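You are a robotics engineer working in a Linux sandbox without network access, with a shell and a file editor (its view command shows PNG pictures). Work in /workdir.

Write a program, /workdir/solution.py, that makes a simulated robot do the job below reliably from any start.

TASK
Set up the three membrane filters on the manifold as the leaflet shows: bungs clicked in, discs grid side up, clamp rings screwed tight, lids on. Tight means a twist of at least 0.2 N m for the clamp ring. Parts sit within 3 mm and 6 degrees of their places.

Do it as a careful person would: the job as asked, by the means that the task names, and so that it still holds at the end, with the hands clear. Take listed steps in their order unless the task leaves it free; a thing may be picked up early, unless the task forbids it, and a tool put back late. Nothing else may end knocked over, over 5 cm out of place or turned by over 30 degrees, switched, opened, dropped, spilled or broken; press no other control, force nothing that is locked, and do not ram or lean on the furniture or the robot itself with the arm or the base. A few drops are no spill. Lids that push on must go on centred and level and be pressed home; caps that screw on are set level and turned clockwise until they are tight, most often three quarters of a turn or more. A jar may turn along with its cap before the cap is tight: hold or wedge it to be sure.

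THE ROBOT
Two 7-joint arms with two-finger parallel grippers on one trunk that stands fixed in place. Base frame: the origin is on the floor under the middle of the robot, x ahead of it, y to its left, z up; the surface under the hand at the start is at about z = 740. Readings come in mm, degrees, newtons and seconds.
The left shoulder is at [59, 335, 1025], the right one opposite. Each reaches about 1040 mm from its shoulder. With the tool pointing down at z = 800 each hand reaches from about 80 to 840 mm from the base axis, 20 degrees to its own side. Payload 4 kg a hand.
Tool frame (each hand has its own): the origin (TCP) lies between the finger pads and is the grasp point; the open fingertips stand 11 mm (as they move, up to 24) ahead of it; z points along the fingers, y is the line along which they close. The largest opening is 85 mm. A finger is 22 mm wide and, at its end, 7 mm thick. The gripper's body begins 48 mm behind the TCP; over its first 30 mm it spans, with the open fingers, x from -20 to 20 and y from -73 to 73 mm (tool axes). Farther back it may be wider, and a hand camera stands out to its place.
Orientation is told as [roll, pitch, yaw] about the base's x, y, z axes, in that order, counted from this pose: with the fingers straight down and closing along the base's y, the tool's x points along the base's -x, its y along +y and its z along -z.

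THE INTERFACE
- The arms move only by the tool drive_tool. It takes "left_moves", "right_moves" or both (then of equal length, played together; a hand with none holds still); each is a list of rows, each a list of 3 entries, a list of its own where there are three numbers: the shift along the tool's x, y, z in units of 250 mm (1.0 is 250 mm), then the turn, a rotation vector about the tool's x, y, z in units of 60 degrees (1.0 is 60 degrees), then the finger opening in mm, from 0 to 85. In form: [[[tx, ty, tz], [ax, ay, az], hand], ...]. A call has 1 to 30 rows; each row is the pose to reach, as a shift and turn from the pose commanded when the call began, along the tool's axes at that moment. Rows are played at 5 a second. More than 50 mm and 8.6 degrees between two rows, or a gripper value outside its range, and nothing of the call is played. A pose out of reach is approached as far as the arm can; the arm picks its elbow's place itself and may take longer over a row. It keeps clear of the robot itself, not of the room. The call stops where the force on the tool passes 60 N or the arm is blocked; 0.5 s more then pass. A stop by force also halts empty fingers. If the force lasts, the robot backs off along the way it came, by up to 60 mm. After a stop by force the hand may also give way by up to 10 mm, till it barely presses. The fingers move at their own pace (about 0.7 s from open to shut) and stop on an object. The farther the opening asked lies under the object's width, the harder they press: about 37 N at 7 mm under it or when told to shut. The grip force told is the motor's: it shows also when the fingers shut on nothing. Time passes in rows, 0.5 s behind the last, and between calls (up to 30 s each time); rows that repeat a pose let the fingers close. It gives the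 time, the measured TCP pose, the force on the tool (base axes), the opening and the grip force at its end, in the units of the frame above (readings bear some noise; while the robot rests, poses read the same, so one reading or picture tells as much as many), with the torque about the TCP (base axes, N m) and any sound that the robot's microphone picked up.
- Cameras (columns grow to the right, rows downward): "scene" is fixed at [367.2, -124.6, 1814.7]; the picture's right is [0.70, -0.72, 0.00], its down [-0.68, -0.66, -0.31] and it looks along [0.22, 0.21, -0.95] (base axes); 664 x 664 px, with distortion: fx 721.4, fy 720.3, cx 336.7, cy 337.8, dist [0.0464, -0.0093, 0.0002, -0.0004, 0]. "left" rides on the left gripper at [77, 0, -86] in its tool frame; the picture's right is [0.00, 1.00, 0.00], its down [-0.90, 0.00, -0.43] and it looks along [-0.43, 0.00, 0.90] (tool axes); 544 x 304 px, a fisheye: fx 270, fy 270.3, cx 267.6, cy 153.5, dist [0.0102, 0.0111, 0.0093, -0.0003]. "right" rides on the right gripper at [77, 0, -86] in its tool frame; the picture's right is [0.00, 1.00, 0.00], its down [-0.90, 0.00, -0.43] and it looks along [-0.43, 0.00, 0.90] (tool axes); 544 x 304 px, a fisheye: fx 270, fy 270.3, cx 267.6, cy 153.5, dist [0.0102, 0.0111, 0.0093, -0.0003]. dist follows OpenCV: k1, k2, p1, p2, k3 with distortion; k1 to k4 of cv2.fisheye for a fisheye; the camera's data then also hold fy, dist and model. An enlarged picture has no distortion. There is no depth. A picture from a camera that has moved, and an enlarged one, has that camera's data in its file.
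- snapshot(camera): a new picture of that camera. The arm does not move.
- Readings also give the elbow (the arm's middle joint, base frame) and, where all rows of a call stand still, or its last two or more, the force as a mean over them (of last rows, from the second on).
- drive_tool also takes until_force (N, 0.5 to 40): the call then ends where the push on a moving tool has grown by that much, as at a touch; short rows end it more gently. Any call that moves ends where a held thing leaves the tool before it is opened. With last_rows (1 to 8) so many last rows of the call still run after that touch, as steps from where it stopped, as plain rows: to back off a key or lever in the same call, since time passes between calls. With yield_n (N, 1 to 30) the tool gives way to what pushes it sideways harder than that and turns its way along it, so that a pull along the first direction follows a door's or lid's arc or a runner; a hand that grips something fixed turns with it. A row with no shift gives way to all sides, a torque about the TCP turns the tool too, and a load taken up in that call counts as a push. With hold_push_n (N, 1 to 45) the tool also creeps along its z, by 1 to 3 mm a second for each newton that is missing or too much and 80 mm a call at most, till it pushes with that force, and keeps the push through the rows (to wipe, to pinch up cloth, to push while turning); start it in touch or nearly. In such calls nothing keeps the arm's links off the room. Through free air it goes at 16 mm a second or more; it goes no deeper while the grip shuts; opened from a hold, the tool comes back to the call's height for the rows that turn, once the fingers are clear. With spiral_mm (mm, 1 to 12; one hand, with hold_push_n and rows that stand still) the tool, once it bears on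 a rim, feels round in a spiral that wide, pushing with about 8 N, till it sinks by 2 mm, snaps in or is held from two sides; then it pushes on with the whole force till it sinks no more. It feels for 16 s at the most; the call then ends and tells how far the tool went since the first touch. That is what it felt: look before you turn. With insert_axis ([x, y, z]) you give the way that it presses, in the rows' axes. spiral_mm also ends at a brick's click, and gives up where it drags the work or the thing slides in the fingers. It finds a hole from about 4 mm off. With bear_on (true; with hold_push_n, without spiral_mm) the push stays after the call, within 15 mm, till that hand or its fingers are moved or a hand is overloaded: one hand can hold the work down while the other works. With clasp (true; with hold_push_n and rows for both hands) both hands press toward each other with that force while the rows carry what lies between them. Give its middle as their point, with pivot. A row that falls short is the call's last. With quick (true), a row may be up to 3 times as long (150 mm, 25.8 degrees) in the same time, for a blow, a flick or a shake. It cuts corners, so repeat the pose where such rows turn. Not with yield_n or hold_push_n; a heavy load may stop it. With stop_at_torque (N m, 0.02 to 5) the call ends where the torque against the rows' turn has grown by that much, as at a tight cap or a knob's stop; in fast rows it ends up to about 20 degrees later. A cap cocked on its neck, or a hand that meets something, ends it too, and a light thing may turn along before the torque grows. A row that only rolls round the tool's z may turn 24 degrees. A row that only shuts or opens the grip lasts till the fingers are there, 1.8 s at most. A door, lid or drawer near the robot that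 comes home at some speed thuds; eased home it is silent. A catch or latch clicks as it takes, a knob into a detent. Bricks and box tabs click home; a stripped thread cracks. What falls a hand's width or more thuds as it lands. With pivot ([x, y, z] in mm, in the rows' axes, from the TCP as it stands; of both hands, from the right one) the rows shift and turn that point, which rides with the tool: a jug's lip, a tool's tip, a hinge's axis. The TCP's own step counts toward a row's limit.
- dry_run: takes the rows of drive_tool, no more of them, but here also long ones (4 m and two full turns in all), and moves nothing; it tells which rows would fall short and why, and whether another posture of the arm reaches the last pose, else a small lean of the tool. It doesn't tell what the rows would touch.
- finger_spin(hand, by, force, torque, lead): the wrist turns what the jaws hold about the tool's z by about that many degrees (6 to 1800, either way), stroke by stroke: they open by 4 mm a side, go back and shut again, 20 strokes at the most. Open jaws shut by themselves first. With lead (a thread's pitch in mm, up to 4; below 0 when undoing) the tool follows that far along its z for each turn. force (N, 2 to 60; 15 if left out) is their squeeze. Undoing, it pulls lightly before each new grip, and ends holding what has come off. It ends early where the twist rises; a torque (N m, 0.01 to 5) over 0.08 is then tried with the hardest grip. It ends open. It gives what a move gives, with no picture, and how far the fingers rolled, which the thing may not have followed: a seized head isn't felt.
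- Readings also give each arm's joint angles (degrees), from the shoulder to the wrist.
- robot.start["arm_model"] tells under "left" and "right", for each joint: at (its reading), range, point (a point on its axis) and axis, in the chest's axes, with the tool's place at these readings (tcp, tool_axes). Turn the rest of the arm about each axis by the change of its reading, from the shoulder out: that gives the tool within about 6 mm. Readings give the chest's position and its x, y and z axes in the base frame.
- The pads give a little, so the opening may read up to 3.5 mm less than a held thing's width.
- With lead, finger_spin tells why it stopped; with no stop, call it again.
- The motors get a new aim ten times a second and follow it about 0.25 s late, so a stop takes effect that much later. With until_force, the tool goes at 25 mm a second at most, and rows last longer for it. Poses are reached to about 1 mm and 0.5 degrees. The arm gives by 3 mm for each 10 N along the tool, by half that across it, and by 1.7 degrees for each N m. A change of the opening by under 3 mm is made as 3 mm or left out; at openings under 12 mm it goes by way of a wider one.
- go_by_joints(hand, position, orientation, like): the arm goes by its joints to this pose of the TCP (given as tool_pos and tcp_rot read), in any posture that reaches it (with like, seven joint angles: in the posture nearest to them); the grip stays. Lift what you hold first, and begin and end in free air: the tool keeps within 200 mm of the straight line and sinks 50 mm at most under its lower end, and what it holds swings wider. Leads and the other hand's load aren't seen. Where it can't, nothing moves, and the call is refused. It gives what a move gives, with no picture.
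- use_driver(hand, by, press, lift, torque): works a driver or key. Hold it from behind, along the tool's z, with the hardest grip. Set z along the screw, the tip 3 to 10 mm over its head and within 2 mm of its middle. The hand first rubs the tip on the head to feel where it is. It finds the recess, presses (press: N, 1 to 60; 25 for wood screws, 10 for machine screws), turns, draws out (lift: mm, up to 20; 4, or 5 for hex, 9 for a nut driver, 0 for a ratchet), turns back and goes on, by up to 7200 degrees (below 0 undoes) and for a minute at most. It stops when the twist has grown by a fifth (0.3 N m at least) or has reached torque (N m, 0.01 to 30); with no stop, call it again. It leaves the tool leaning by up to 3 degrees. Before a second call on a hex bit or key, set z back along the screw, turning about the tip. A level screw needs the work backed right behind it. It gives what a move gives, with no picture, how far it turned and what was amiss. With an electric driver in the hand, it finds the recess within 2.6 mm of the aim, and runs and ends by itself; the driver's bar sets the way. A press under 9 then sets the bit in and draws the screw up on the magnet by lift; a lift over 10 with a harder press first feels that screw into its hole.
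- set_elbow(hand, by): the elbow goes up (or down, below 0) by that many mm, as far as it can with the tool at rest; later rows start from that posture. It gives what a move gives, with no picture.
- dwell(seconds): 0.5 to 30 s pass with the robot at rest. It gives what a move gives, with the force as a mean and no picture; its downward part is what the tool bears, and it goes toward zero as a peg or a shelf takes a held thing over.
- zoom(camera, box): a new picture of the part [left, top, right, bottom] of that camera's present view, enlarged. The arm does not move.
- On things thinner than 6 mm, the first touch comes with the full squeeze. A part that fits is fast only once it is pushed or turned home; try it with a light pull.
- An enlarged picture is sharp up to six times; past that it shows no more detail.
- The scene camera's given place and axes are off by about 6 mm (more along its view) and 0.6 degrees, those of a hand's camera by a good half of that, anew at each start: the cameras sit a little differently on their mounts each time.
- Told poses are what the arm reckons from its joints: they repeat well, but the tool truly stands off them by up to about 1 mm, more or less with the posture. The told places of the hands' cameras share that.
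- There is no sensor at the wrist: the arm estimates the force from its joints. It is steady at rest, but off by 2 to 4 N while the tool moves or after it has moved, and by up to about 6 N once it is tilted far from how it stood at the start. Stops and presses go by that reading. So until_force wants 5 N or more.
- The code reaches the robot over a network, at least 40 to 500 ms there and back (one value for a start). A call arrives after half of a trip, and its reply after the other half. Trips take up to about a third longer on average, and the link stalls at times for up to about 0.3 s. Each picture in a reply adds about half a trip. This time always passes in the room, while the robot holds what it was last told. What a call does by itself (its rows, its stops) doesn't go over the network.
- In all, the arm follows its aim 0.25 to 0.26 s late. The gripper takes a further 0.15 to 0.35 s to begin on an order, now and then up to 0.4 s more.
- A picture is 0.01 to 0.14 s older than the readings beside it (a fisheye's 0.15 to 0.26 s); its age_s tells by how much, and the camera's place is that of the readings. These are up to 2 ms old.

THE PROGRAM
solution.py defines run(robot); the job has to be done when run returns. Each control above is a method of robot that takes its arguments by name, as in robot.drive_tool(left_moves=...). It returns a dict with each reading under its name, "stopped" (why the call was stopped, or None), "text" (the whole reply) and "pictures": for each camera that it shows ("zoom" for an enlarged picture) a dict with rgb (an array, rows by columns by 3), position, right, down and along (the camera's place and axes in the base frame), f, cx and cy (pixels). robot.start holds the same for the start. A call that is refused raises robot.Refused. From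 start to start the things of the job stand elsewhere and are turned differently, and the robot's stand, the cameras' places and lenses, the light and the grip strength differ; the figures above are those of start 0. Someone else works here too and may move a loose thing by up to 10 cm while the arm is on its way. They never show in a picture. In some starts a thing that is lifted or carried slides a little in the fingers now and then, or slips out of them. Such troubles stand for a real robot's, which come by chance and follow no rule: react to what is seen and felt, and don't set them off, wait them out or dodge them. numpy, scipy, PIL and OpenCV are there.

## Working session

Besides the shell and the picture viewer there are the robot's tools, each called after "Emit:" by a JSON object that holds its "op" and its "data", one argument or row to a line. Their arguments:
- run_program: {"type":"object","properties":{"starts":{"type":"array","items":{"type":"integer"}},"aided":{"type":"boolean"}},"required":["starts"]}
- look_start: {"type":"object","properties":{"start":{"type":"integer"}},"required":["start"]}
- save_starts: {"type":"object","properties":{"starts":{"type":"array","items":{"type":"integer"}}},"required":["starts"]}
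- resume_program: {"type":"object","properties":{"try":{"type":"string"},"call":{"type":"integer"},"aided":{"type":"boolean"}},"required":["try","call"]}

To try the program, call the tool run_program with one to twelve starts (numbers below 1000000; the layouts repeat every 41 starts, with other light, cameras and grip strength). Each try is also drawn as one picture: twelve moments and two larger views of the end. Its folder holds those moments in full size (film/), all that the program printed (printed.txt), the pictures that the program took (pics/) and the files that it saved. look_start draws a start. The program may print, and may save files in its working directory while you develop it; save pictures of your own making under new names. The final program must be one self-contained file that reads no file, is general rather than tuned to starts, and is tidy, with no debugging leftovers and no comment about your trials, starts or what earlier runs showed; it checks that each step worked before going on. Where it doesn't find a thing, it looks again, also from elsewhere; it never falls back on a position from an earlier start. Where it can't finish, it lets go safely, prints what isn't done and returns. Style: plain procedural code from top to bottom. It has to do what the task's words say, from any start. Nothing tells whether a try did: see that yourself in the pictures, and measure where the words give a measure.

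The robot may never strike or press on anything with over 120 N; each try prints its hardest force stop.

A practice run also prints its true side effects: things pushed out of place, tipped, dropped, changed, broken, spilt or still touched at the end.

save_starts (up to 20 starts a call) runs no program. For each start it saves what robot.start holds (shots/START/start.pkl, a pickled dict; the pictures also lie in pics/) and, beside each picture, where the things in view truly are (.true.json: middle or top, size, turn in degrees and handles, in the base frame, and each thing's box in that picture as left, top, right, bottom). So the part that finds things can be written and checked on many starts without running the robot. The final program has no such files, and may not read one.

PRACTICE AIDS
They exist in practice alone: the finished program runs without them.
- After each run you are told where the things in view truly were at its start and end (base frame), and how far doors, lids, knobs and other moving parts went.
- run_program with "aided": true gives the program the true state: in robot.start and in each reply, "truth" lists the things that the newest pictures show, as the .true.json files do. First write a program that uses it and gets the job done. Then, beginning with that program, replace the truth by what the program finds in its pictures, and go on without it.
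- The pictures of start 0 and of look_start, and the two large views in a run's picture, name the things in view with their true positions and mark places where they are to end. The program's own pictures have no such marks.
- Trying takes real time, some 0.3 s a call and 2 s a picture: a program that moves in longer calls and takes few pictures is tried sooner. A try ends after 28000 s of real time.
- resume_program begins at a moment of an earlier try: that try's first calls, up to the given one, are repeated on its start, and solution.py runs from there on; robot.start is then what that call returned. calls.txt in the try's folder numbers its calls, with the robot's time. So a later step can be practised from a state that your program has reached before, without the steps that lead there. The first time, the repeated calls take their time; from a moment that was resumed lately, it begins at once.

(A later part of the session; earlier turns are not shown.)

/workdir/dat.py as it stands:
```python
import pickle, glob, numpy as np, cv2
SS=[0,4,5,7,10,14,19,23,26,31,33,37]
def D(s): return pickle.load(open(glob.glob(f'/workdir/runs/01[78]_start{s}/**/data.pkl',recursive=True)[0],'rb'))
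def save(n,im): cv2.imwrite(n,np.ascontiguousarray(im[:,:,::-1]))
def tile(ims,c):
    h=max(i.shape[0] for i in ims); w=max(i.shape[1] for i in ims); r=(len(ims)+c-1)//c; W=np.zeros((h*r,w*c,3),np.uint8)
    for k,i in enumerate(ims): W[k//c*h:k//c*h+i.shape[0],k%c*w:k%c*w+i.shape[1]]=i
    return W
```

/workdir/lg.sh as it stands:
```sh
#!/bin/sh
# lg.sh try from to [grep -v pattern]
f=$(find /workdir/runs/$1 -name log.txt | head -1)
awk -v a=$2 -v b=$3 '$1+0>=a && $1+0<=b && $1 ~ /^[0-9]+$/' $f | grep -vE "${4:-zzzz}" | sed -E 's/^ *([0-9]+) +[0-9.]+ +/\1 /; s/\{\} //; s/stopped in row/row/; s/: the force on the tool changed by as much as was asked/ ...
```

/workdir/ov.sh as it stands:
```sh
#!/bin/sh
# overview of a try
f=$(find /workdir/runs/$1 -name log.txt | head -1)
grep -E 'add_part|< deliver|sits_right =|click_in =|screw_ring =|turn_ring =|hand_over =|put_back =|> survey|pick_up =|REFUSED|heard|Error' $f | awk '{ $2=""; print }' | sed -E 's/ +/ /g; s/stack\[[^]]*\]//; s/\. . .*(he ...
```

```bash
cd /workdir; cat src/f_build.py
```

```text
# ---------------------------------------------------------------- building the stacks

def measure_load(robot, hand):
    """Measures how the part sits in the fingers; gives by how many degrees it is off upright, or None."""
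    load = moved(held[hand], *pose(hand))
    view, soft = study(robot, hand, load), load["kind"] == "bung"
    view["squash"] = 0.04 * soft
    seen = best_of(locate(view, load, 5, 4), locate(view, load, 14, 30, [pose(hand)[1][:, 1]]))
    if not seen or not holds(hand):
        return None
    if soft:
        # Squeezed rubber looks farther off than it is: take the distance at which it has only slid down.
        ray, pinched = unit(middle(seen) - camera(view)[0]), [p["base"] + 21 * p["axis"] for p in (load, seen)]
        weighted = ray * [25, 25, 1]
        farther = weighted @ (pinched[0] - pinched[1]) / (weighted @ ray)
        seen = moved(seen, np.clip(farther, -6, 3) * ray, np.eye(3))
    held[hand] = relative(seen, *pose(hand))
    return angle(seen["axis"], UP)


def measure_stack(robot, hand, kind, stack):
    """Measures the stack's place by one of its parts; gives whether that was seen."""
    view = look(robot, hand, seated(kind, stack), 18)
    seen = locate(view, seated(kind, stack), 8, 0.5, level=True)
    if not seen or seen["share"] < 0.4:
        return False
    if kind == "disc" and not shows_grid(view, seen) or kind == "lid" and not has_its_colour([view], seen):
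        return False
    stack["place"] = (seen["base"] + HEIGHT[kind] * seen["axis"]) * [1, 1, 0]
    return True


def hover(robot, stack, opening, height):
    """Takes an empty hand's fingertips to this height over the stack; gives the hand and that pose, or None."""
    leans, rolls, _ = grid((0, 12, 24, 35), ROLLS).T
    spins, leaning = attitude(rolls, leans), (leans > 0)[:, None]
    tips = stack["place"] + height * UP - 9 * leaning * unit(spins[:, :, 0] * [1, 1, 0])
    places = tips - spins[:, :, 2] * fingertip(opening) + 11 * leaning * spins[:, :, 0]
    choices = []
    for hand in HANDS:
        q, cost = rate(hand, [places + 30 * UP, places], spins, opening, skip=stack["place"])
        cost += leans / 6 + np.abs(q - joints(hand)).max(1) / 30
        choices.append((cost.min(), hand, cost.argmin(), q[cost.argmin()]))
    for cost, hand, best, q in sorted(choices):
        if np.isfinite(cost) and park(robot, other(hand)):
            set_fingers(robot, hand, opening)
            if travel(robot, hand, q):
                return hand, places[best], spins[best]
    return None


def sits_right(robot, hand, kind, stack):
    """Looks whether the part is in its place, if need be twice, and notes it; one that is askew counts as loose."""
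    wanted, askew = seated(kind, stack), []
    set_fingers(robot, hand, 70)
    for again in (False, True):
        if again:
            step_aside(robot, hand)
        view = study(robot, hand, wanted)
        if kind == "disc":
            view["hidden_below"] = top_of(seated("holder", stack)) + 0.5
        for span, tilt, hinges in ((4, 2, []), (14, 30, all_hinges(wanted))):
            seen = locate(view, wanted, span, tilt, hinges, level=kind == "disc" and not hinges)
            if not seen or kind == "disc" and not shows_grid(view, seen):
                continue
            if not (seen["share"] > 0.42 if kind == "ring" else has_its_colour([view], seen)):
                continue
            off = middle(seen) - middle(wanted)
            if np.hypot(*off[:2]) < 2.2 and abs(off[2]) < 2.5 and angle(seen["axis"], UP) < 3:
                stack.update(has=stack["has"] + [kind], fast=kind not in ("bung", "ring"))
                return True
            askew += [seen] * (seen["share"] > 0.45)
    world["parts"] += sorted(askew, key=lambda part: part["share"])[-1:]
    return False


def review(robot, stack):
    """Looks at the stack from above: notes the next part if it is there, and strikes off those that are not."""
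    coming = list(ORDER[len(stack["has"]):][:1]) * stack["fast"]
    over = hover(robot, stack, 70, max(top_of(seated(kind, stack)) for kind in stack["has"] + coming) + 10)
    if not over or coming and sits_right(robot, over[0], coming[0], stack):
        return
    glide(robot, over[0])
    for kind in stack["has"][::-1]:
        if kind != "ring" and measure_stack(robot, over[0], kind, stack):
            kept = ORDER.index(kind) + 1 + (kind == "funnel")
            stack.update(fast=stack["fast"] or kept < len(stack["has"]), has=stack["has"][:kept])
            return


def wriggle_in(robot, hand, seat, entry):
    """Twists the held bung to and fro past the socket's rim, so that the rubber slides; gives whether it is in."""
    spin = aim[hand][1]
    base = spin @ held[hand]["base"]
    twists = turn(UP, 12 * np.sin(np.linspace(0, 4 * np.pi, 17)))
    places = seat + base - twists @ base + np.outer(np.linspace(entry + 3, entry - 7, 17), UP)
    if feel_along(robot, hand, places[0], -UP, (0,), 6) > 2:
        return False
    if follow(robot, hand, list(zip(places, twists @ spin)), until_force=8):
        aim[hand] = aim[hand][0], pose(hand)[1]
        glide(robot, hand, spin=spin)
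    return feel_along(robot, hand, seat, -UP, (-4,), 6) < 4.5 or not holds(hand)


def feel_in(robot, hand, seat, entry):
    """Lowers the held part onto its seat, a little to another side each time it catches; gives whether it is in."""
    kind = held[hand]["kind"]
    slack = {"holder": 5, "disc": 5.5, "funnel": 1.2, "ring": 47, "lid": 2.5}[kind]
    left = 49 if kind == "ring" else entry
    for aside in (np.zeros(3), *turn(UP, np.array([180, 60, 300, 120, 0, 240])) @ AHEAD):
        left = feel_along(robot, hand, seat + aside, -UP, (left + 4, -4), 6)
        if left < slack or not holds(hand):
            return True
        if left > entry + 2:
            break
        move_by(robot, hand, 4 * UP, step=4)
    return False


def deliver(robot, hand, stack):
    """Lines the held part up with its place, feels it in and lets go; gives whether it got that far."""
    kind = held[hand]["kind"]
    guide = GUIDE[kind]
    entry = top_of(seated(guide, stack)) - SEAT[kind]
    unseen = 0
    for attempt in range(8):
        q, cost = deliveries(hand, held[hand], stack)
        cost += np.abs(q - joints(hand)).max(1) / 200 + min(attempt, 2) * np.cos(np.radians(ROLLS - 100 * attempt))
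        if unseen > 3 or not np.isfinite(cost.min()):
            return False
        arrived = travel(robot, hand, q[cost.argmin()])
        tilt = measure_load(robot, hand) if holds(hand) else None
        if not holds(hand):
            return False
        if not arrived or tilt is None or tilt > 6:
            continue
        if not measure_stack(robot, hand, guide, stack):
            unseen += 1
            if unseen == 2:
                survey(robot)
            continue
        spin = pose(hand)[1]
        spin = towards(spin @ held[hand]["axis"], UP) @ spin
        seat = seated(kind, stack)["base"] - spin @ held[hand]["base"]
        if not settle(robot, hand, seat + (entry + 18) * UP, spin):
            continue
        if (wriggle_in if kind == "bung" else feel_in)(robot, hand, seat, entry):
            let_go(robot, hand)
            clear = max(top_of(seated(k, stack)) for k in (kind, guide)) + 25
            move_by(robot, hand, (clear - tips_level(*pose(hand), asked[hand])) * UP, step=15)
            return True
        glide(robot, hand, seat + (entry + 28) * UP, step=10)
    return False


def clicked(stack):
    return any(apart(place, stack["place"]) < 40 for place in world["snaps"])


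def click_in(robot, stack):
    """Presses the bung with the shut fingertips, harder and harder; gives whether it was heard to snap in."""
    over = not clicked(stack) and hover(robot, stack, 0, top_of(seated("bung", stack)))
    if over:
        hand, place, spin = over
        settle(robot, hand, place + 12 * UP, spin)
        idle = now[hand + "_wrist_force"][2]
        if abs(feel_along(robot, hand, place, -UP, (5, -5), 6)) < 4:
            for _ in range(12):
                push = now[hand + "_wrist_force"][2] - idle
                if clicked(stack) or push > 52 or move_by(robot, hand, -np.clip((54 - push) / 4, 1.5, 7) * UP, step=3):
                    break
        move_by(robot, hand, 55 * UP, step=12)
    return clicked(stack)


def sits_on(part, stack):
    return apart(middle(part), stack["place"]) < 25


def fetch(robot, kind, stack):
    """One attempt to bring a part of this kind to the stack; gives the hand that set it down there, or None."""
    parts = [part for part in world["parts"] if part["kind"] == kind]
    if not parts:
        return None
    parts = [part for part in parts if sits_on(part, stack)] or parts
    part = min(parts, key=lambda p: apart(middle(p), stack["place"]) + 300 * times_listed(p, world["tried"]))
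    world["tried"].append(dict(part))
    hand, end = pick_up(robot, part, stack) or (None, 0)
    if hand and end:
        hand = other(hand) if holds(hand) and hand_over(robot, hand, stack) else None
    if hand and holds(hand) and deliver(robot, hand, stack):
        return hand
    for hand in list(held):
        put_back(robot, hand)
    return None


def add_part(robot, kind, stack):
    """Puts a part of this kind in its place, looking over the table and the stack again after each mishap."""
    for _ in range(6):
        hand = fetch(robot, kind, stack)
        if hand and sits_right(robot, hand, kind, stack):
            return
        if not any(part["kind"] == kind and sits_on(part, stack) for part in world["parts"]):
            survey(robot)
            review(robot, stack)
        if len(stack["has"]) != ORDER.index(kind):
            return


def plan_screwing(stack):
    """The hand that turns, its poses along a stroke, and postures from which both hands come in, or None."""
    centre, best = stack["place"], (np.inf, None)
    sides = attitude(np.arange(105, 256, 15.0), 82)
    sites = centre + (SEAT["holder"] + 30) * UP - 13 * unit(sides[:, :, 2] * [1, 1, 0])
    for turner in HANDS:
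        q_out, steadying = rate(other(turner), [sites - 70 * sides[:, :, 2], sites], sides, 56, skip=centre)
        q_in = inverse(other(turner), sites, sides, q_out)[0]
        for lean in (0, 10, 18, 26, 34):
            spins = attitude(np.arange(400, -41, -8.0), lean)
            pad = np.array([np.clip(-lean / 2.5, -7, 7), 0, fingertip(58)])
            level = SEAT["funnel"] + HEIGHT["funnel"] - 42.7 - pad[2] / np.cos(np.radians(lean))
            places = centre + level * UP - spins @ pad
            q_above, turning = rate(turner, [places + 85 * UP, places], spins, 66, skip=centre)
            q = inverse(turner, places, spins, q_above)[0]
            smooth = np.r_[np.abs(np.diff(q, axis=0)).max(1) < 25, False]
            for side in np.flatnonzero(steadying < 25):
                cost = turning + crowding(arm_gap(turner, q, 66, q_in[side], 44) + 3) / 2 + np.where(smooth, 0, np.inf)
                for rows in (16, 13, 10, 8, 6, 4):
                    worst = np.lib.stride_tricks.sliding_window_view(cost, rows + 1).max(1)
                    first, total = worst.argmin(), worst.min() + steadying[side] + lean / 4 + 100 / rows
                    if total < best[0]:
                        stroke = list(zip(places, spins))[first:first + rows + 1]
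                        best = (total, (turner, stroke, q_above[first], q_out[side], sites[side]))
    return best[1]


def squeeze(robot, hand, opening, force):
    """Grips something that is fixed, at least this hard, and gives way until it doesn't push it sideways."""
    before = np.array(now[hand + "_wrist_force"])
    set_fingers(robot, hand, opening)
    for _ in range(2):
        if now[hand + "_finger_force"] < force:
            set_fingers(robot, hand, asked[hand] - 3)
    closing = aim[hand][1][:, 1]
    sideways = (now[hand + "_wrist_force"] - before) @ closing
    if abs(sideways) > 4:
        move_by(robot, hand, np.clip(sideways / 5, -2.5, 2.5) * closing)
    return holds(hand)


def twist(turner, stack):
    """The clockwise twist on the ring in N m, as the mean of what both hands feel."""
    felt = [now[hand + "_ft_torque"][2] + np.cross(pose(hand)[0] - stack["place"], now[hand + "_wrist_force"])[2] / 1000
            for hand in (turner, other(turner))]
    return (felt[0] - felt[1]) / 2


def turn_ring(robot, turner, stroke, stack):
    """Turns the ring stroke by stroke, in the end with a harder grip; gives whether it came to resist firmly."""
    opening = 53
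    for turned in range(0, 2300, 8 * (len(stroke) - 1)):
        if not squeeze(robot, turner, opening, 19 if turned < 1250 else 30):
            return False
        opening, give = asked[turner], aim[turner][0] - stroke[0][0]
        stopped = follow(robot, turner, [(place + give - 0.055 * row * UP, spin)
                                         for row, (place, spin) in enumerate(stroke[1:], 1)])
        loaded = twist(turner, stack)
        set_fingers(robot, turner, 66)
        if stopped or loaded - twist(turner, stack) > 0.42:
            return not stopped
        if follow(robot, turner, [(place + UP, spin) for place, spin in stroke[::-1]]):
            return False
    return False


def screw_ring(robot, stack):
    """One hand holds the filter holder still while the other screws the ring down; gives whether it is tight."""
    plan = plan_screwing(stack)
    if not plan:
        return False
    turner, stroke, q_above, q_out, site = plan
    steady, planned, firm = other(turner), stack["place"], False
    set_fingers(robot, turner, 66)
    set_fingers(robot, steady, 56)
    park(robot, turner)
    if not (travel(robot, steady, q_out) and travel(robot, turner, q_above)):
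        return False
    glide(robot, turner)
    if not measure_stack(robot, turner, "funnel", stack):
        park_both(robot, turner)
        survey(robot)
        review(robot, stack)
        return False
    shift = stack["place"] - planned
    stroke = [(place + shift, spin) for place, spin in stroke]
    outside, facing = aim[steady]
    if feel_along(robot, steady, site + shift, facing[:, 2], (45, 0), 8) < 3 and squeeze(robot, steady, 34, 24):
        settle(robot, turner, stroke[0][0] + 70 * UP, stroke[0][1])
        if feel_along(robot, turner, stroke[0][0], -UP, (1,), 8) < 3.5:
            firm = turn_ring(robot, turner, stroke, stack)
        set_fingers(robot, turner, 66)
        move_by(robot, turner, 85 * UP, step=15)
    set_fingers(robot, steady, 56)
    glide(robot, steady, outside, step=15)
    down = moved(seated("ring", stack), -8 * UP, np.eye(3))
    seen = locate(study(robot, turner, down), down, 10, 2)
    park_both(robot, turner)
    return bool(firm and seen and middle(seen)[2] < middle(down)[2] + 3 and angle(seen["axis"], UP) < 4)


def build(robot):
    """Goes through the leaflet's steps, each for all the stacks that are ready for it."""
    for before, kind in zip(ORDER, ORDER[1:]):
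        fasten = click_in if kind == "bung" else screw_ring
        for stack in world["stacks"]:
            if stack["has"][-1] == before and stack["fast"]:
                add_part(robot, kind, stack)
            for _ in range(3):
                if stack["has"][-1] == kind and not stack["fast"] and fasten(robot, stack):
                    stack["fast"] = True


def withdraw(robot):
    """Lets go of everything and takes both hands out of the way."""
    for hand in HANDS:
        if hand in held:
            put_back(robot, hand)
        elif holds(hand):
            let_go(robot, hand)
            move_by(robot, hand, -85 * aim[hand][1][:, 2], step=15)
    park_both(robot, "left")


def still_to_do():
    undone = [] if world["stacks"] else ["the manifold wasn't found"]
    for name, stack in zip(("left", "middle", "right"), world["stacks"]):
        undone += [f"{name} filter: {stack['has'][-1]} not fast"] * (not stack["fast"])
        undone += [f"{name} filter: no {kind}" for kind in ORDER if kind not in stack["has"]]
    return undone


def run(robot):
    read_robot(robot.start)
    try:
        if get_bearings(robot):
            for _ in range(3):
                build(robot)
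                for stack in world["stacks"]:
                    review(robot, stack)
                if not still_to_do():
                    break
    except robot.Refused as refusal:
        print("Stopped by a refused move:", refusal)
    withdraw(robot)
    print("Not done: " + "; ".join(still_to_do()) if still_to_do() else "All three filters are set up.")
```

```bash
cd /workdir; cat t14.py; cat lib.py; cat devlog.py; cat exp.py; ./ov.sh 037_start238 | head -120
```

```text
from lib import *
import os,sys
for p in sorted(glob.glob(sys.argv[1])):
    name=os.path.basename(p); d=dev(name); views,m,stacks=d['S'][1]
    world.update(parts=[],phantoms=[],dropped=set(),stacks=stacks); held.clear(); mount['left']=m
    for s,t in zip(stacks,d['world']['stacks']): s['place']=t['place']
    find_parts([dict(v) for v in views]); P=world['parts']
    low=sorted(P,key=lambda p:p['score'])[:2]
    print(name[9:],len(P),' '.join('%s(%d,%d)%s%.2f'%(p['kind'],*middle(p)[:2],'' if p['axis'][2]>.99 else 'v' if p['axis'][2]<-.99 else '~',p['score']) for p in low),end=' | ',flush=True)
import glob
for f in sorted(glob.glob('/workdir/src/[a-z]_*.py')): exec(compile(open(f).read(),f,'exec'))
from dat import *
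np.set_printoptions(suppress=True,linewidth=170,precision=2)
mount.update(left=np.zeros(6),right=np.zeros(6))
def mkview(pic,tool,op=85,hand='left'):
    v=dict(pic); v.update(hand=hand,tool=tool,blocks=finger_blocks(op)); return v
def draw(v,part,col=(0,255,0),im=None):
    im=v['rgb'].copy() if im is None else im
    if part:
        for q in trace(v,part,1.5)[1]: cv2.circle(im,tuple(int(round(a*8)) for a in q),7,col,-1,cv2.LINE_AA,3)
    return im
SURV=[(400,320,0),(400,110,0),(400,-100,0),(450,-100,22),(450,110,22),(450,320,22),(600,320,30),(600,110,30),(600,-100,30)]
def sviews(d,hand='left',z=0): return [mkview(p[z],(np.array([x,y,1040.]),attitude(180,l)),hand=hand) for p,(x,y,l) in zip(d['survey'],SURV)]
def dev(name): return pickle.load(open(glob.glob(f'/workdir/runs/{name}/**/dev.pkl',recursive=True)[0],'rb'))
def getv(d,i):
    v,a,r,m=d['V'][i]; v=dict(v); v['rgb']=cv2.imdecode(v['jpg'],1); mount[v['hand']]=m; return v,a,r
def show(name,ids,cols=4,size=400,out='m1.png',guess=False):
    d=dev(name); ims=[]
    for i in ids:
        v,a,r=getv(d,i); im=draw(v,r)
        if guess or not r: im=draw(v,a[0],(255,0,255),im)
        im=cv2.resize(im,(size,size),interpolation=cv2.INTER_AREA); cv2.putText(im,f"#{i} {a[0]['kind']} {r['share'] if r else 0:.2f}",(3,14),0,0.5,(255,255,0),1); ims.append(im)
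    save(out,tile(ims,cols))


# ---- dev wrapper
import pickle, time, traceback
_L=open('log.txt','w'); _V=[]; _depth=[0]; _calls=[0]; _LIMIT=[3200]
def _f(x):
    if isinstance(x,dict) and 'kind' in x: return f"{x['kind']}@{_f(x['base'])}^{_f(np.round(np.degrees(np.arcsin(np.clip(x['axis'][:2],-1,1))),1))}{'v' if x['axis'][2]<0 else ''}"+(f" sh{x['share']:.2f}" if 'share' in x else '')+(f" sc{x['score']:.2f}" if 'score' in x else '')
    if isinstance(x,dict) and 'has' in x: return 'stack'+_f(x['place'])
    if isinstance(x,dict): return '{}'
    if isinstance(x,np.ndarray): return '['+' '.join(f'{a:.1f}' for a in x.ravel())+']' if x.size<8 else 'M'
    if isinstance(x,(list,tuple)): return '('+','.join(_f(a) for a in x)+')' if len(x)<9 else f'list{len(x)}'
    if isinstance(x,(float,np.floating)): return f'{x:.2f}'
    if isinstance(x,(str,int,bool,np.bool_,np.integer)) or x is None: return str(x)
    return ''
def _log(*a): _L.write(f"{_calls[0]:4d} {now.get('t',0):6.1f} "+' '*_depth[0]+' '.join(str(x) for x in a)+'\n'); _L.flush()
def _wrap(name,pre=True,post=None):
    g=globals()[name]
    def w(*a,**k):
        if pre: _log('>',name,*[_f(x) for x in a])
        _depth[0]+=1
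        try: r=g(*a,**k)
        finally: _depth[0]-=1
        _log('<',name,*([] if pre else [_f(x) for x in a]),'=',_f(r),*(post(a,r) if post else []))
        return r
    globals()[name]=w
def _keep(a,r):
    v=a[0]
    if 'jpg' not in v: v['jpg']=cv2.imencode('.jpg',v['rgb'],[1,93])[1]; v['id']=_calls[0]
    _V.append(({k:x for k,x in v.items() if isinstance(k,str) and k not in('rgb','smooth')},a[1:],r,mount[v['hand']].copy())); return ['#%d'%(len(_V)-1)]
def _parts(a,r): return ['\n      '+' | '.join(_f(p) for p in world['parts'])]
for _n in 'add_part fetch pick_up reach_for deliver sits_right click_in screw_ring turn_ring hand_over put_back survey survey_room calibrate review hover feel_in wriggle_in'.split():
    if _n in globals(): _wrap(_n)
for _n in 'plan_grasp plan_screwing plan_handover feel_along step_aside measure_load close_on squeeze twist travel shows_grid find_manifold measure_stack'.split():
    if _n in globals(): _wrap(_n,False)
_wrap('locate',False,_keep); _wrap('find_parts',False,_parts); _wrap('solve_mount',False,lambda a,r:[np.round(mount[a[0]],2)])
_wrap('find_room',False,lambda a,r:[_f(b[0]) for b in world['room']+world['clutter']])
class _Robot:
    def __init__(s,r): s.r=r; s.start=r.start; s.Refused=r.Refused
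    def __getattr__(s,n):
        def call(**k):
            try: r=getattr(s.r,n)(**k)
            except s.Refused as e: _log('REFUSED',n,str(e)[:200]); raise
            _calls[0]+=1
            if r.get('t',0)>_LIMIT[0]: raise TimeoutError('dev limit')
            if n in('drive_tool','go_by_joints','dwell'):
                h=k.get('hand') or ('left' if 'left_moves' in k else 'right')
                ex=[l[:110] for l in r['text'].split('\n') if l.startswith('heard') or 'short' in l]
                _log('.',n[0],h[0],r[h+'_tool_pos'],r[h+'_tcp_rot'],'F',r[h+'_wrist_force'],'op',r[h+'_opening'],r[h+'_finger_force'],'q3',r[h+'_joint angles'][2],*ex,('TOUCH' if TOUCHED in r['stopped'] else 'STOP '+r['stopped'][:150]) if r['stopped'] else '')
            elif r.get('truth') and n=='zoom': _log('T',[(t['name'].split()[-1],t['centre'],t['tilt']) for t in r['truth']][:6])
            return r
        return call
_run=run
def _save(): pickle.dump(dict(V=_V,S=_S,world=world,mount=mount,arms=arms,lens=lens),open('dev.pkl','wb'))
_S=[]
_fp=find_parts
def find_parts(views):
    _S.append(([{k:x for k,x in v.items() if isinstance(k,str) and k!='smooth'} for v in views],mount['left'].copy(),[dict(s,has=list(s['has'])) for s in world['stacks']])); _fp(views)
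def run(robot):
    try: _run(_Robot(robot))
    except Exception: _log(traceback.format_exc()); print(traceback.format_exc()[-400:])
    _save(); print('t',now['t'],'calls',_calls[0])

_LIMIT[0]=4500
_rng=np.random.default_rng(); _drops=[0]
def _drop(robot,hand):
    _drops[0]+=1; a=asked[hand]; _log('heard FORCED DROP',held[hand]['kind']); print('drop',held[hand]['kind'],end='; ')
    set_fingers(robot,hand,a+12); set_fingers(robot,hand,a)
_pu=pick_up
def pick_up(robot,part,stack):
    r=_pu(robot,part,stack)
    if r and holds(r[0]) and _drops[0]<4 and not r[1] and _rng.random()<(0.4 if part['kind']=='disc' else 0.16): _drop(robot,r[0])
    return r
2 survey_room;77 survey_room
95 add_part bung ;107 pick_up=(left,0);119 deliver=True;122 sits_right=True;122 add_part=None;134 heard: snap;135 click_in=True
135 add_part bung ;148 pick_up=(left,0);160 deliver=True;163 sits_right=True;163 add_part=None;173 heard: snap;174 click_in=True
174 add_part bung ;187 pick_up=(left,0);200 deliver=True;203 sits_right=True;203 add_part=None;214 heard: snap;215 click_in=True
215 add_part holder ;228 pick_up=(left,0);239 deliver=True;242 sits_right=True;242 add_part=None
242 add_part holder ;250 pick_up=None;250 survey;276 sits_right=False;291 pick_up=(left,0);304 deliver=True;307 sits_right=True;307 add_part=None
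307 add_part holder ;316 pick_up=None;316 survey;342 sits_right=False;356 pick_up=None;356 survey;386 sits_right=False;411 pick_up=None;411 survey;442 sits_right=False;462 pick_up=(right,0);463 heard: thud;463 put_back=None;463 survey;497 sits_right=False;517 pick_up=None;517 survey;548 sits_right=False;570 pick_up=None;570 survey;600 sits_right=False;602 add_part=None
602 add_part disc ;615 pick_up=(left,0);626 deliver=True;629 sits_right=True;629 add_part=None
629 add_part disc ;642 pick_up=(left,0);653 deliver=True;656 sits_right=True;656 add_part=None
656 add_part funnel ;669 pick_up=(left,0);681 deliver=True;684 sits_right=True;684 add_part=None
684 add_part funnel ;697 pick_up=(left,0);707 deliver=True;710 sits_right=True;710 add_part=None
710 add_part ring ;724 pick_up=(left,0);736 deliver=True;739 sits_right=True;739 add_part=None;792 turn_ring=True;805 screw_ring=True
805 add_part ring ;819 pick_up=(left,0);819 heard FORCED DROP ring;822 put_back=None;822 survey;851 sits_right=False;861 pick_up=None;861 survey;891 sits_right=False;907 pick_up=(left,0);918 deliver=True;921 sits_right=True;921 add_part=None;981 turn_ring=True;993 screw_ring=True
993 add_part lid ;1007 pick_up=(left,0);1018 deliver=True;1021 sits_right=True;1021 add_part=None
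1021 add_part lid ;1036 pick_up=(left,0);1046 deliver=True;1049 sits_right=True;1049 add_part=None;1067 sits_right=False
1069 add_part holder ;1086 pick_up=None;1086 survey;1117 sits_right=False;1119 pick_up=None;1119 survey;1149 sits_right=False;1171 pick_up=None;1171 survey;1202 sits_right=False;1233 pick_up=None;1233 survey;1261 sits_right=False;1272 pick_up=None;1272 survey;1300 sits_right=False;1331 pick_up=None;1331 survey;1361 sits_right=False;1363 add_part=None;1381 sits_right=False
1383 add_part holder ;1401 pick_up=None;1401 survey;1432 sits_right=False;1434 pick_up=None;1434 survey;1464 sits_right=False;1481 pick_up=None;1481 survey;1512 sits_right=False;1540 pick_up=None;1540 survey;1571 sits_right=False;1573 survey;1603 sits_right=False;1619 pick_up=None;1619 survey;1650 sits_right=False;1652 add_part=None;1672 sits_right=False;
```

```bash
cd /workdir; W=200 ./lg.sh 037_start238 215 345 'grep -v " \. "' | cut -c1-260 | head -120; ls runs/037_start238
```

```text
215 . d l [735.3,8.5,868.9] [0.0,24.0,150.1] F [1.7,1.2,-0.3] op 0.0 58.4 
215 < click_in = True
215 > add_part holder stack[747.8 194.3 0.0]
215 > fetch holder stack[747.8 194.3 0.0]
215 > pick_up holder@[847.0 337.0 742.0]^[0.0 0.0] stack[747.8 194.3 0.0]
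215 > reach_for holder@[847.0 337.0 742.0]^[0.0 0.0] stack[747.8 194.3 0.0]
215 < plan_grasp holder@[847.0 337.0 742.0]^[0.0 0.0] stack[747.8 194.3 0.0] (left,right) = (left,0,24,[-0.7 58.5 0.0 48.8 -0.4 48.8 0.9])
216 . d l [735.4,8.3,869.2] [0.0,24.1,150.1] F [1.7,1.2,-0.3] op 63.6 0.0 
217 . g l [844.6,338.5,903.2] [0.1,24.0,179.8] F [0.5,1.1,-0.5] op 63.6 0.1 
218 . d l [846.0,337.4,871.6] [-0.1,24.2,-179.9] F [-0.4,1.0,1.6] op 63.6 0.0 
218 < travel left [-0.7 58.5 0.0 48.8 -0.4 48.8 0.9] = True
219 . d l [844.8,336.9,868.7] [-0.1,23.9,-180.0] F [-0.7,1.8,1.9] op 63.6 0.2 
220 < locate holder@[847.0 337.0 742.0]^[0.0 0.0] 14 1 = holder@[844.3 335.6 739.8]^[0.1 -0.0] sh0.80 #32
221 . d l [842.0,335.2,827.4] [-0.1,23.9,-180.0] F [0.6,-0.6,1.9] op 63.6 0.1 
222 . d l [842.0,335.2,827.3] [-0.1,23.9,-180.0] F [0.6,-0.7,1.8] op 63.6 0.0 
223 < locate holder@[844.3 335.6 739.8]^[0.1 -0.0] sh0.80 6 1 = holder@[844.0 335.6 739.5]^[0.3 -0.0] sh0.77 #33
224 . d l [842.0,335.2,827.4] [-0.1,23.9,-180.0] F [0.7,-0.7,1.9] op 63.6 0.1 
224 < reach_for = (left,0,24)
225 . d l [842.0,335.4,810.3] [-0.1,23.9,-180.0] F [1.2,0.8,2.2] op 63.6 0.1 
226 . d l [842.1,335.6,805.8] [-0.1,23.9,-180.0] F [1.0,1.2,1.6] op 63.6 0.0 
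226 < feel_along left [842.1 335.6 806.3] [-0.0 -0.0 -1.0] (4,0) 8 = -0.51
227 . d l [842.2,335.6,806.3] [-0.1,23.9,-180.0] F [1.0,1.3,1.9] op 50.1 23.9 
227 < close_on left holder@[844.0 335.6 739.5]^[0.3 -0.0] sh0.77 0 = True
228 . d l [842.3,335.9,880.6] [0.1,23.5,-179.9] F [2.0,0.2,1.2] op 50.1 23.9 
228 < pick_up = (left,0)
228 > deliver left stack[747.8 194.3 0.0]
229 . g l [709.2,204.4,949.7] [-0.1,24.1,164.9] F [1.8,1.0,0.2] op 50.1 23.9 
230 . d l [709.4,204.4,913.8] [-0.1,24.1,165.0] F [0.7,2.1,0.1] op 50.1 24.1 
230 < travel left [9.9 38.6 0.0 81.2 -3.6 36.1 7.7] = True
231 . d l [709.6,204.2,914.4] [-0.1,24.1,165.0] F [0.4,2.2,0.6] op 50.1 23.9 
232 < locate holder@[711.4 203.9 847.0]^[0.1 -0.1] 5 4 = holder@[712.3 203.4 848.5]^[-0.7 0.3] sh0.66 #34
232 < locate holder@[711.4 203.9 847.0]^[0.1 -0.1] 14 30 ([-0.3 -1.0 -0.0]) = holder@[709.7 203.7 847.3]^[1.7 0.0] sh0.71 #35
232 < measure_load left = 0.72
233 < locate bung@[747.8 194.3 794.0]^[0.0 0.0] 8 0.50 = bung@[747.9 194.3 793.9]^[-0.0 0.0] sh0.86 #36
233 < measure_stack left bung stack[747.9 194.3 0.0] = True
234 . d l [746.2,194.9,903.9] [-0.3,23.5,164.9] F [-0.2,-0.6,-0.6] op 50.1 23.6 
234 > feel_in left [746.0 194.8 862.0] 24.00
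235 . d l [746.3,194.7,890.0] [-0.3,23.5,164.9] F [0.6,-0.9,0.7] op 50.1 23.9 
236 . d l [746.4,194.6,862.5] [-0.3,23.5,164.9] F [-0.5,2.8,2.8] op 50.1 23.9 TOUCH
237 . d l [746.3,194.7,862.4] [-0.3,23.7,164.9] F [-2.9,3.5,7.5] op 50.1 24.4 
237 < feel_along left [746.0 194.8 862.0] [-0.0 -0.0 -1.0] (28.00,-4) 6 = 0.45
237 < feel_in = True
238 . d l [746.3,194.7,862.5] [-0.3,23.5,164.9] F [-0.3,2.7,2.5] op 60.1 0.1 
239 . d l [746.1,194.7,896.1] [-0.3,23.5,164.9] F [-0.6,1.8,0.2] op 60.1 0.1 
239 < deliver = True
239 < fetch = left
239 > sits_right left holder stack[747.9 194.3 0.0]
240 . d l [746.5,194.6,896.4] [-0.3,23.5,164.9] F [-0.4,1.4,0.1] op 69.9 0.2 
241 . d l [746.4,194.6,896.4] [-0.3,23.5,164.9] F [-0.4,1.4,0.0] op 69.9 0.1 
242 < locate holder@[747.9 194.3 796.0]^[0.0 0.0] 4 2 () = holder@[748.4 194.2 796.5]^[-0.7 0.1] sh0.69 #37
242 < sits_right = True
242 < add_part = None
242 > add_part holder stack[745.3 99.3 0.0]
242 > fetch holder stack[745.3 99.3 0.0]
242 > pick_up holder@[520.0 199.0 742.0]^[0.0 0.0] stack[745.3 99.3 0.0]
242 > reach_for holder@[520.0 199.0 742.0]^[0.0 0.0] stack[745.3 99.3 0.0]
242 < plan_grasp holder@[520.0 199.0 742.0]^[0.0 0.0] stack[745.3 99.3 0.0] (left,right) = (left,0,12,[21.8 30.0 0.0 104.1 14.9 39.4 -62.8])
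243 . d l [746.4,194.5,896.4] [-0.3,23.5,164.9] F [-0.4,1.4,0.2] op 64.0 0.1 
244 . d l [745.3,194.8,931.7] [-0.3,23.5,164.9] F [2.2,3.3,1.1] op 64.0 0.0 
245 . g l [520.0,198.9,867.7] [0.2,12.2,-150.1] F [0.2,0.3,1.7] op 64.0 0.0 
245 < travel left [21.8 30.0 0.0 104.1 14.9 39.4 -62.8] = True
246 . d l [520.1,198.9,867.3] [0.2,12.1,-150.1] F [0.2,0.3,1.6] op 64.0 0.0 
247 < locate holder@[520.0 199.0 742.0]^[0.0 0.0] 14 1 = None #38
247 < locate holder@[520.0 199.0 742.0]^[0.0 0.0] 14 30 ([1.0 0.0 -0.0],[0.7 0.7 -0.0],[0.0 1.0 -0.0],[-0.7 0.7 0.0]) = None #39
247 < locate holder@[520.0 199.0 800.0]^[-0.0 -0.0]v 14 3 = None #40
248 . d l [505.7,185.1,893.5] [0.3,12.2,-150.1] F [0.3,-0.9,0.6] op 64.0 0.0 
248 < step_aside left = None
249 . d l [505.8,185.1,893.0] [0.2,12.1,-150.1] F [0.1,-0.9,0.7] op 64.0 0.0 
250 < locate holder@[520.0 199.0 742.0]^[0.0 0.0] 14 1 = None #41
250 < locate holder@[520.0 199.0 742.0]^[0.0 0.0] 14 30 ([1.0 0.0 -0.0],[0.7 0.7 -0.0],[0.0 1.0 -0.0],[-0.7 0.7 0.0]) = None #42
250 < locate holder@[520.0 199.0 800.0]^[-0.0 -0.0]v 14 3 = None #43
250 < reach_for = None
250 < pick_up = None
250 < fetch = None
250 > survey 
251 . d l [505.8,185.1,893.0] [0.2,12.1,-150.1] F [0.0,-0.9,0.6] op 85.2 0.0 
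252 . g l [364.8,230.2,1054.8] [-0.1,0.0,-179.9] F [1.6,-0.1,0.3] op 85.2 0.1 
252 < travel left [18.0 2.3 0.0 102.5 0.0 75.1 -18.0] = True
254 . g l [364.7,19.9,1054.7] [-0.2,0.0,-179.9] F [-1.1,1.6,1.8] op 85.2 0.1 
254 < travel left [45.3 17.5 0.0 83.8 0.0 78.7 -45.3] = True
256 . g l [364.4,-190.4,1054.7] [-0.2,0.0,-179.9] F [1.3,1.5,1.0] op 85.2 0.1 
256 < travel left [59.5 43.7 0.0 39.8 0.0 96.5 -59.5] = True
258 . g l [414.7,-189.9,1055.0] [-0.2,22.0,179.8] F [-0.8,-0.5,1.5] op 85.2 0.1 
258 < travel left [65.2 37.9 0.0 54.8 20.3 78.4 -67.8] = True
260 . g l [414.9,20.3,1055.1] [-0.2,22.0,179.9] F [1.2,0.2,-0.8] op 85.2 0.1 
260 < travel left [52.2 12.6 0.0 94.8 19.9 60.3 -60.3] = True
262 . g l [415.0,230.0,1055.1] [0.1,22.1,180.0] F [-0.4,0.6,0.7] op 85.2 0.0 
262 < travel left [22.5 -5.2 0.0 114.1 10.6 51.1 -27.7] = True
264 . g l [564.0,229.6,1054.8] [-0.1,32.1,179.8] F [0.4,1.0,0.9] op 85.2 0.1 
264 < travel left [16.2 9.0 0.0 104.0 14.2 36.9 -25.3] = True
266 . g l [565.0,20.6,1055.2] [0.2,31.9,179.9] F [0.2,1.0,0.4] op 85.2 0.0 
266 < travel left [42.1 22.6 0.0 85.2 27.3 50.8 -55.6] = True
268 . g l [565.4,-190.0,1054.5] [-0.1,32.0,179.8] F [0.8,1.9,-0.6] op 85.2 0.0 
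268 < travel left [56.6 47.0 0.0 41.9 27.4 74.0 -60.3] = True
269 < find_manifold list9 = True
269 < find_parts list9 = None 
269 < survey = None
269 > review stack[745.0 100.0 0.0]
269 > hover stack[745.0 100.0 0.0] 70 864.00
270 . d l [564.4,-189.7,1055.1] [-0.1,32.0,179.9] F [1.1,2.0,-0.2] op 69.9 0.1 
271 . g l [743.5,100.7,912.3] [-0.2,12.1,179.8] F [2.0,0.8,0.5] op 69.9 0.1 
271 < travel left [20.3 56.1 0.0 42.0 4.4 70.7 -21.3] = True
271 < hover = (left,[743.4 100.0 882.3],M)
271 > sits_right left holder stack[745.0 100.0 0.0]
272 . d l [743.4,100.3,912.3] [-0.2,12.1,179.8] F [2.0,0.8,0.5] op 69.9 0.1 
273 < locate holder@[745.0 100.0 796.0]^[0.0 0.0] 4 2 () = None #44
273 < locate holder@[745.0 100.0 796.0]^[0.0 0.0] 14 30 ([1.0 0.0 0.0],[0.7 0.7 0.0],[0.0 1.0 0.0],[-0.7 0.7 0.0]) = None #45
274 . d l [743.4,79.8,937.1] [-0.2,12.1,179.8] F [-0.2,1.3,0.8] op 69.9 0.0 
274 < step_aside left = None
275 . d l [743.5,80.2,937.1] [-0.2,12.1,179.8] F [0.1,0.7,0.5] op 69.9 0.0 
276 < locate holder@[745.0 100.0 796.0]^[0.0 0.0] 4 2 () = None #46
276 < locate holder@[745.0 100.0 796.0]^[0.0 0.0] 14 30 ([1.0 0.0 0.0],[0.7 0.7 0.0],[0.0 1.0 0.0],[-0.7 0.7 0.0]) = None #47
276 < sits_right = False
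277 . d l [743.5,80.2,937.0] [-0.2,12.1,179.8] F [0.2,0.8,0.5] op 69.9 0.0 
278 < locate bung@[745.0 100.0 794.0]^[0.0 0.0] 8 0.50 = bung@[745.1 99.3 793.9]^[0.1 -0.0] sh0.81 #48
278 < measure_stack left bung stack[745.2 99.3 0.0] = True
278 < review = None
278 > fetch holder stack[745.2 99.3 0.0]
278 > pick_up holder@[484.0 367.0 742.0]^[0.0 0.0] stack[745.2 99.3 0.0]
278 > reach_for holder@[484.0 367.0 742.0]^[0.0 0.0] stack[745.2 99.3 0.0]
calls.txt
dev.pkl
film
film.png
log.txt
pics
printed.txt
solution.py
```

```bash
cd /workdir; cat runs/037_start238/printed.txt | tail -5; grep -n "find_parts" -A1 runs/037_start238/log.txt | cut -c1-900 | head -8; grep -n "heard" runs/037_start238/log.txt | cut -c1-200; ls runs/037_start238/film; cat pm.py; grep -n "pick_up bung" runs/037_start238/log.txt
```

```text
drop ring; Not done: right filter: no holder; right filter: no disc; right filter: no funnel; right filter: no ring; right filter: no lid
t 3252.2 calls 1676
25:  21   40.9  < find_parts list9 = None 
26-      ring@[484.0 46.0 740.0]^[0.0 0.0] sc1.05 | ring@[493.0 -47.0 740.0]^[0.0 0.0] sc1.05 | bung@[574.0 82.0 740.0]^[0.0 0.0] sc1.02 | funnel@[751.0 -122.0 740.0]^[0.0 0.0] sc1.01 | funnel@[601.0 -113.0 740.0]^[0.0 0.0] sc0.99 | bung@[577.0 -26.0 740.0]^[0.0 0.0] sc0.96 | bung@[661.0 451.0 740.0]^[0.0 0.0] sc0.94 | funnel@[508.0 -209.0 740.0]^[0.0 0.0] sc0.94 | holder@[484.0 370.0 742.0]^[0.0 0.0] sc1.21 | ring@[811.0 -239.0 740.0]^[0.0 0.0] sc0.91 | holder@[517.0 199.0 742.0]^[0.0 0.0] sc1.13 | lid@[484.0 124.0 740.0]^[0.0 0.0] sc1.07 | disc@[598.0 289.0 755.0]^[0.0 0.0] sc1.04 | lid@[610.0 217.0 740.0]^[0.0 0.0] sc1.03 | disc@[454.0 283.0 755.0]^[0.0 0.0] sc1.03 | disc@[526.0 286.0 755.0]^[0.0 0.0] sc0.98 | holder@[844.0 337.0 742.0]^[0.0 0.0] sc0.91 | lid@[463.0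 448.0 740.0]^[0.0 0.0] sc0.86
--
127:  95  169.4  < find_parts list9 = None 
128-      ring@[484.0 43.0 740.0]^[0.0 0.0] sc1.07 | ring@[493.0 -50.0 740.0]^[0.0 0.0] sc1.05 | holder@[484.0 367.0 742.0]^[0.0 0.0] sc1.34 | funnel@[751.0 -125.0 740.0]^[0.0 0.0] sc1.04 | bung@[574.0 79.0 740.0]^[0.0 0.0] sc1.00 | funnel@[508.0 -212.0 740.0]^[0.0 0.0] sc0.97 | bung@[661.0 445.0 740.0]^[0.0 0.0] sc0.96 | bung@[580.0 -29.0 740.0]^[0.0 0.0] sc0.95 | funnel@[601.0 -116.0 740.0]^[0.0 0.0] sc0.95 | ring@[811.0 -239.0 740.0]^[0.0 0.0] sc0.91 | holder@[520.0 199.0 742.0]^[0.0 0.0] sc1.18 | lid@[487.0 121.0 740.0]^[0.0 0.0] sc1.05 | disc@[454.0 280.0 755.0]^[0.0 0.0] sc1.05 | disc@[601.0 286.0 755.0]^[0.0 0.0] sc1.03 | lid@[610.0 214.0 740.0]^[0.0 0.0] sc1.03 | disc@[526.0 283.0 755.0]^[0.0 0.0] sc0.99 | holder@[847.0 337.0 742.0]^[0.0 0.0] sc0.91 | lid@[463.0 445.0 740.0]^[0.0 0.0] sc0.87
--
434: 269  409.4   < find_parts list9 = None 
435-      funnel@[751.0 -122.0 740.0]^[0.0 0.0] sc1.11 | funnel@[601.0 -116.0 740.0]^[0.0 0.0] sc1.06 | ring@[484.0 43.0 740.0]^[0.0 0.0] sc1.03 | ring@[493.0 -50.0 740.0]^[0.0 0.0] sc1.01 | funnel@[508.0 -209.0 740.0]^[0.0 0.0] sc0.93 | ring@[811.0 -239.0 740.0]^[0.0 0.0] sc0.92 | holder@[484.0 367.0 742.0]^[0.0 0.0] sc1.09 | disc@[601.0 286.0 755.0]^[0.0 0.0] sc1.09 | disc@[454.0 280.0 755.0]^[0.0 0.0] sc1.07 | lid@[610.0 214.0 740.0]^[0.0 0.0] sc1.05 | lid@[487.0 121.0 740.0]^[0.0 0.0] sc1.05 | disc@[526.0 283.0 755.0]^[0.0 0.0] sc1.02 | lid@[463.0 445.0 740.0]^[0.0 0.0] sc0.69 | holder@[494.9 436.8 754.2]^[-9.7 -73.7] sc0.68
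198: 134  230.7  . d l [745.1, 195.0, 845.5] [-0.2, 12.7, 165.1] F [-17.1, 5.4, 43.0] op 0.0 62.4 q3 -0.2 heard: snap 
267: 173  281.1  . d l [742.2, 100.1, 845.3] [0.2, 12.6, 165.1] F [-12.7, 4.8, 32.9] op 0.0 62.5 q3 0.2 heard: snap 
338: 214  336.5  . d l [735.1, 8.3, 846.0] [-0.2, 24.8, 150.0] F [-16.9, 9.7, 37.2] op 0.0 62.7 q3 -1.7 heard: snap 
785: 463  830.5    . d r [446.2, 214.7, 854.0] [2.4, -31.3, -15.1] F [0.8, 0.3, 1.7] op 56.4 0.1 q3 -2.0 heard: thud 
1423: 819 1483.8   heard FORCED DROP ring
00_0s.png
01_69s.png
02_159s.png
03_254s.png
04_390s.png
05_671s.png
06_1070s.png
07_1331s.png
08_1639s.png
09_2040s.png
10_2790s.png
11_3252s.png
import sys,glob
from PIL import Image,ImageDraw
run=sys.argv[1]; cols=int(sys.argv[2]); S=int(sys.argv[3]); ids=sys.argv[4:]
W=Image.new('RGB',(cols*S,((len(ids)+cols-1)//cols)*S))
    f=glob.glob(f'runs/{run}/pics/{int(i):03d}_*.png')[0]; im=Image.open(f).convert('RGB'); im.thumbnail((S,S),Image.LANCZOS)
    W.paste(im,(k%cols*S,k//cols*S)); ImageDraw.Draw(W).text((k%cols*S+3,k//cols*S+3),str(i),fill=(255,0,0))
W.save('m1.png')
```

View /workdir/runs/037_start238/film.png

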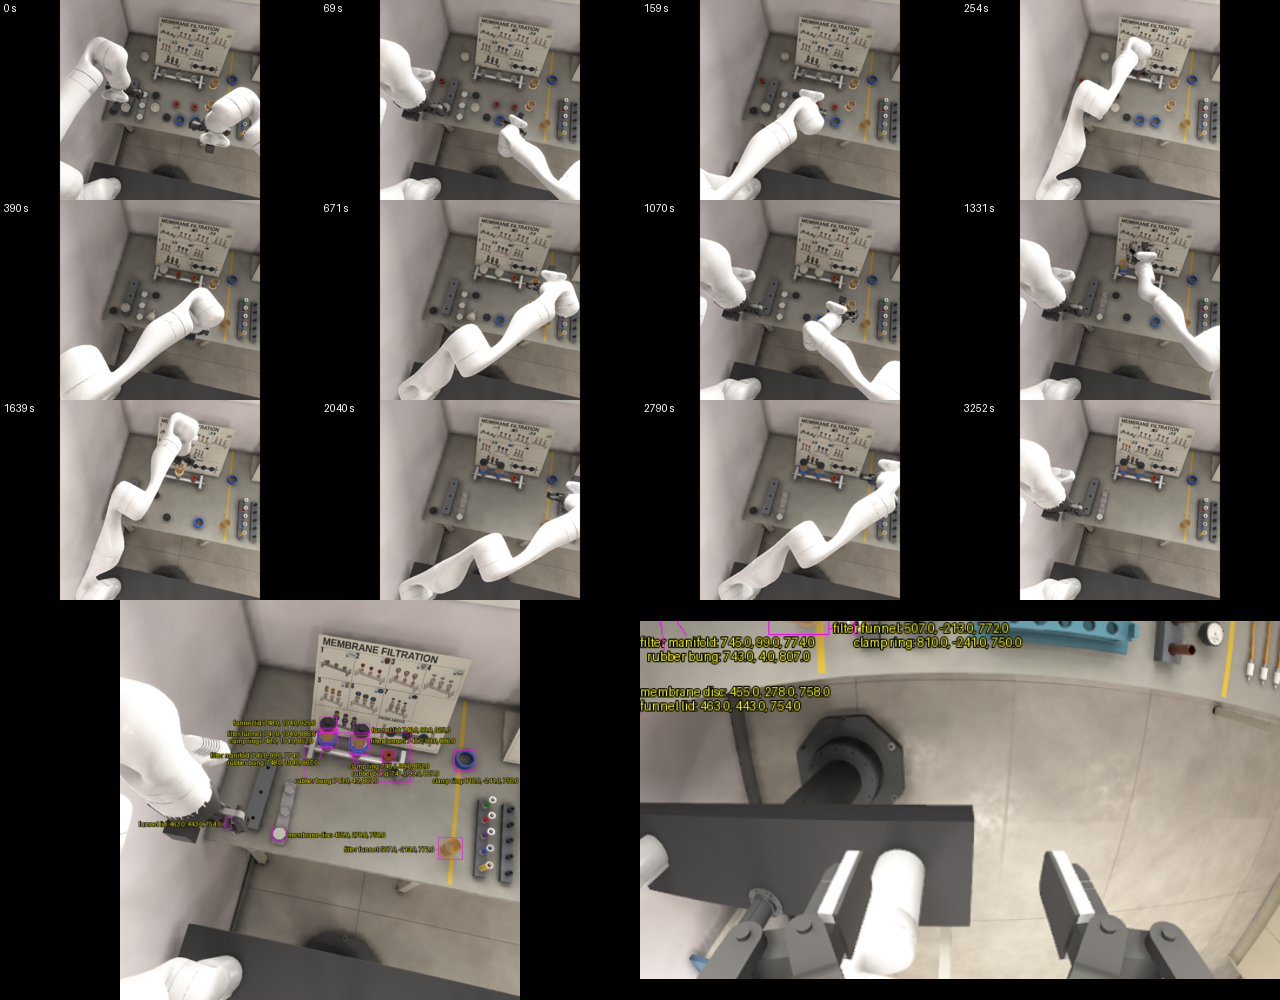

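```bash
cd /workdir; python3 -c "
from PIL import Image
import glob
fs=sorted(glob.glob('runs/037_start238/film/*.png'))[:6]
W=Image.new('RGB',(3*520,2*400))
for k,f in enumerate(fs):
    im=Image.open(f).convert('RGB'); print(im.size)
    s=im.size[0]/664
    W.paste(im.crop((int(130*s),int(210*s),int(390*s),int(410*s))).resize((520,400),Image.LANCZOS),(k%3*520,k//3*400))
W.save('m1.png')"; grep -n "add_part\|click_in" runs/037_start238/log.txt | head -20; ls runs/037_start238/pics | sed -n 30,75p | tr '\n' ' '
```

```text
(640, 400)
(640, 400)
(640, 400)
(640, 400)
(640, 400)
(640, 400)
131:  95  169.4 > add_part  bung stack[751.3 194.9 0.0]
181: 122  217.0 < add_part = None
182: 122  217.0 > click_in  stack[747.8 194.3 0.0]
200: 135  233.3 < click_in = True
201: 135  233.3 > add_part  bung stack[748.0 100.0 0.0]
252: 163  269.0 < add_part = None
253: 163  269.0 > click_in  stack[745.3 99.3 0.0]
269: 174  284.0 < click_in = True
270: 174  284.0 > add_part  bung stack[744.7 5.1 0.0]
322: 203  323.7 < add_part = None
323: 203  323.7 > click_in  stack[742.8 4.4 0.0]
340: 215  339.2 < click_in = True
341: 215  339.2 > add_part  holder stack[747.8 194.3 0.0]
390: 242  368.9 < add_part = None
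391: 242  368.9 > add_part  holder stack[745.3 99.3 0.0]
507: 307  495.5 < add_part = None
508: 307  495.5 > add_part  holder stack[741.7 5.1 0.0]
1027: 602 1145.2 < add_part = None
1028: 602 1145.2 > add_part  disc stack[751.3 194.9 0.0]
1082: 629 1176.1 < add_part = None
045_zoom.png 049_zoom.json 049_zoom.png 053_zoom.json 053_zoom.png 058_zoom.json 058_zoom.png 062_zoom.json 062_zoom.png 069_zoom.json 069_zoom.png 074_zoom.json 074_zoom.png 080_zoom.json 080_zoom.png 083_zoom.json 083_zoom.png 087_zoom.json 087_zoom.png 092_zoom.json 092_zoom.png 095_zoom.json 095_zoom.png 098_left.json 098_left.png 100_left.json 100_left.png 102_left.json 102_left.png 1048_zoom.json 1048_zoom.png 104_left.json 104_left.png 1061_zoom.json 1061_zoom.png 1064_zoom.json 1064_zoom.png 1074_zoom.json 1074_zoom.png 1075_zoom.json 1075_zoom.png 107_left.json 107_left.png 1083_zoom.json 1083_zoom.png 1090_zoom.json 
```

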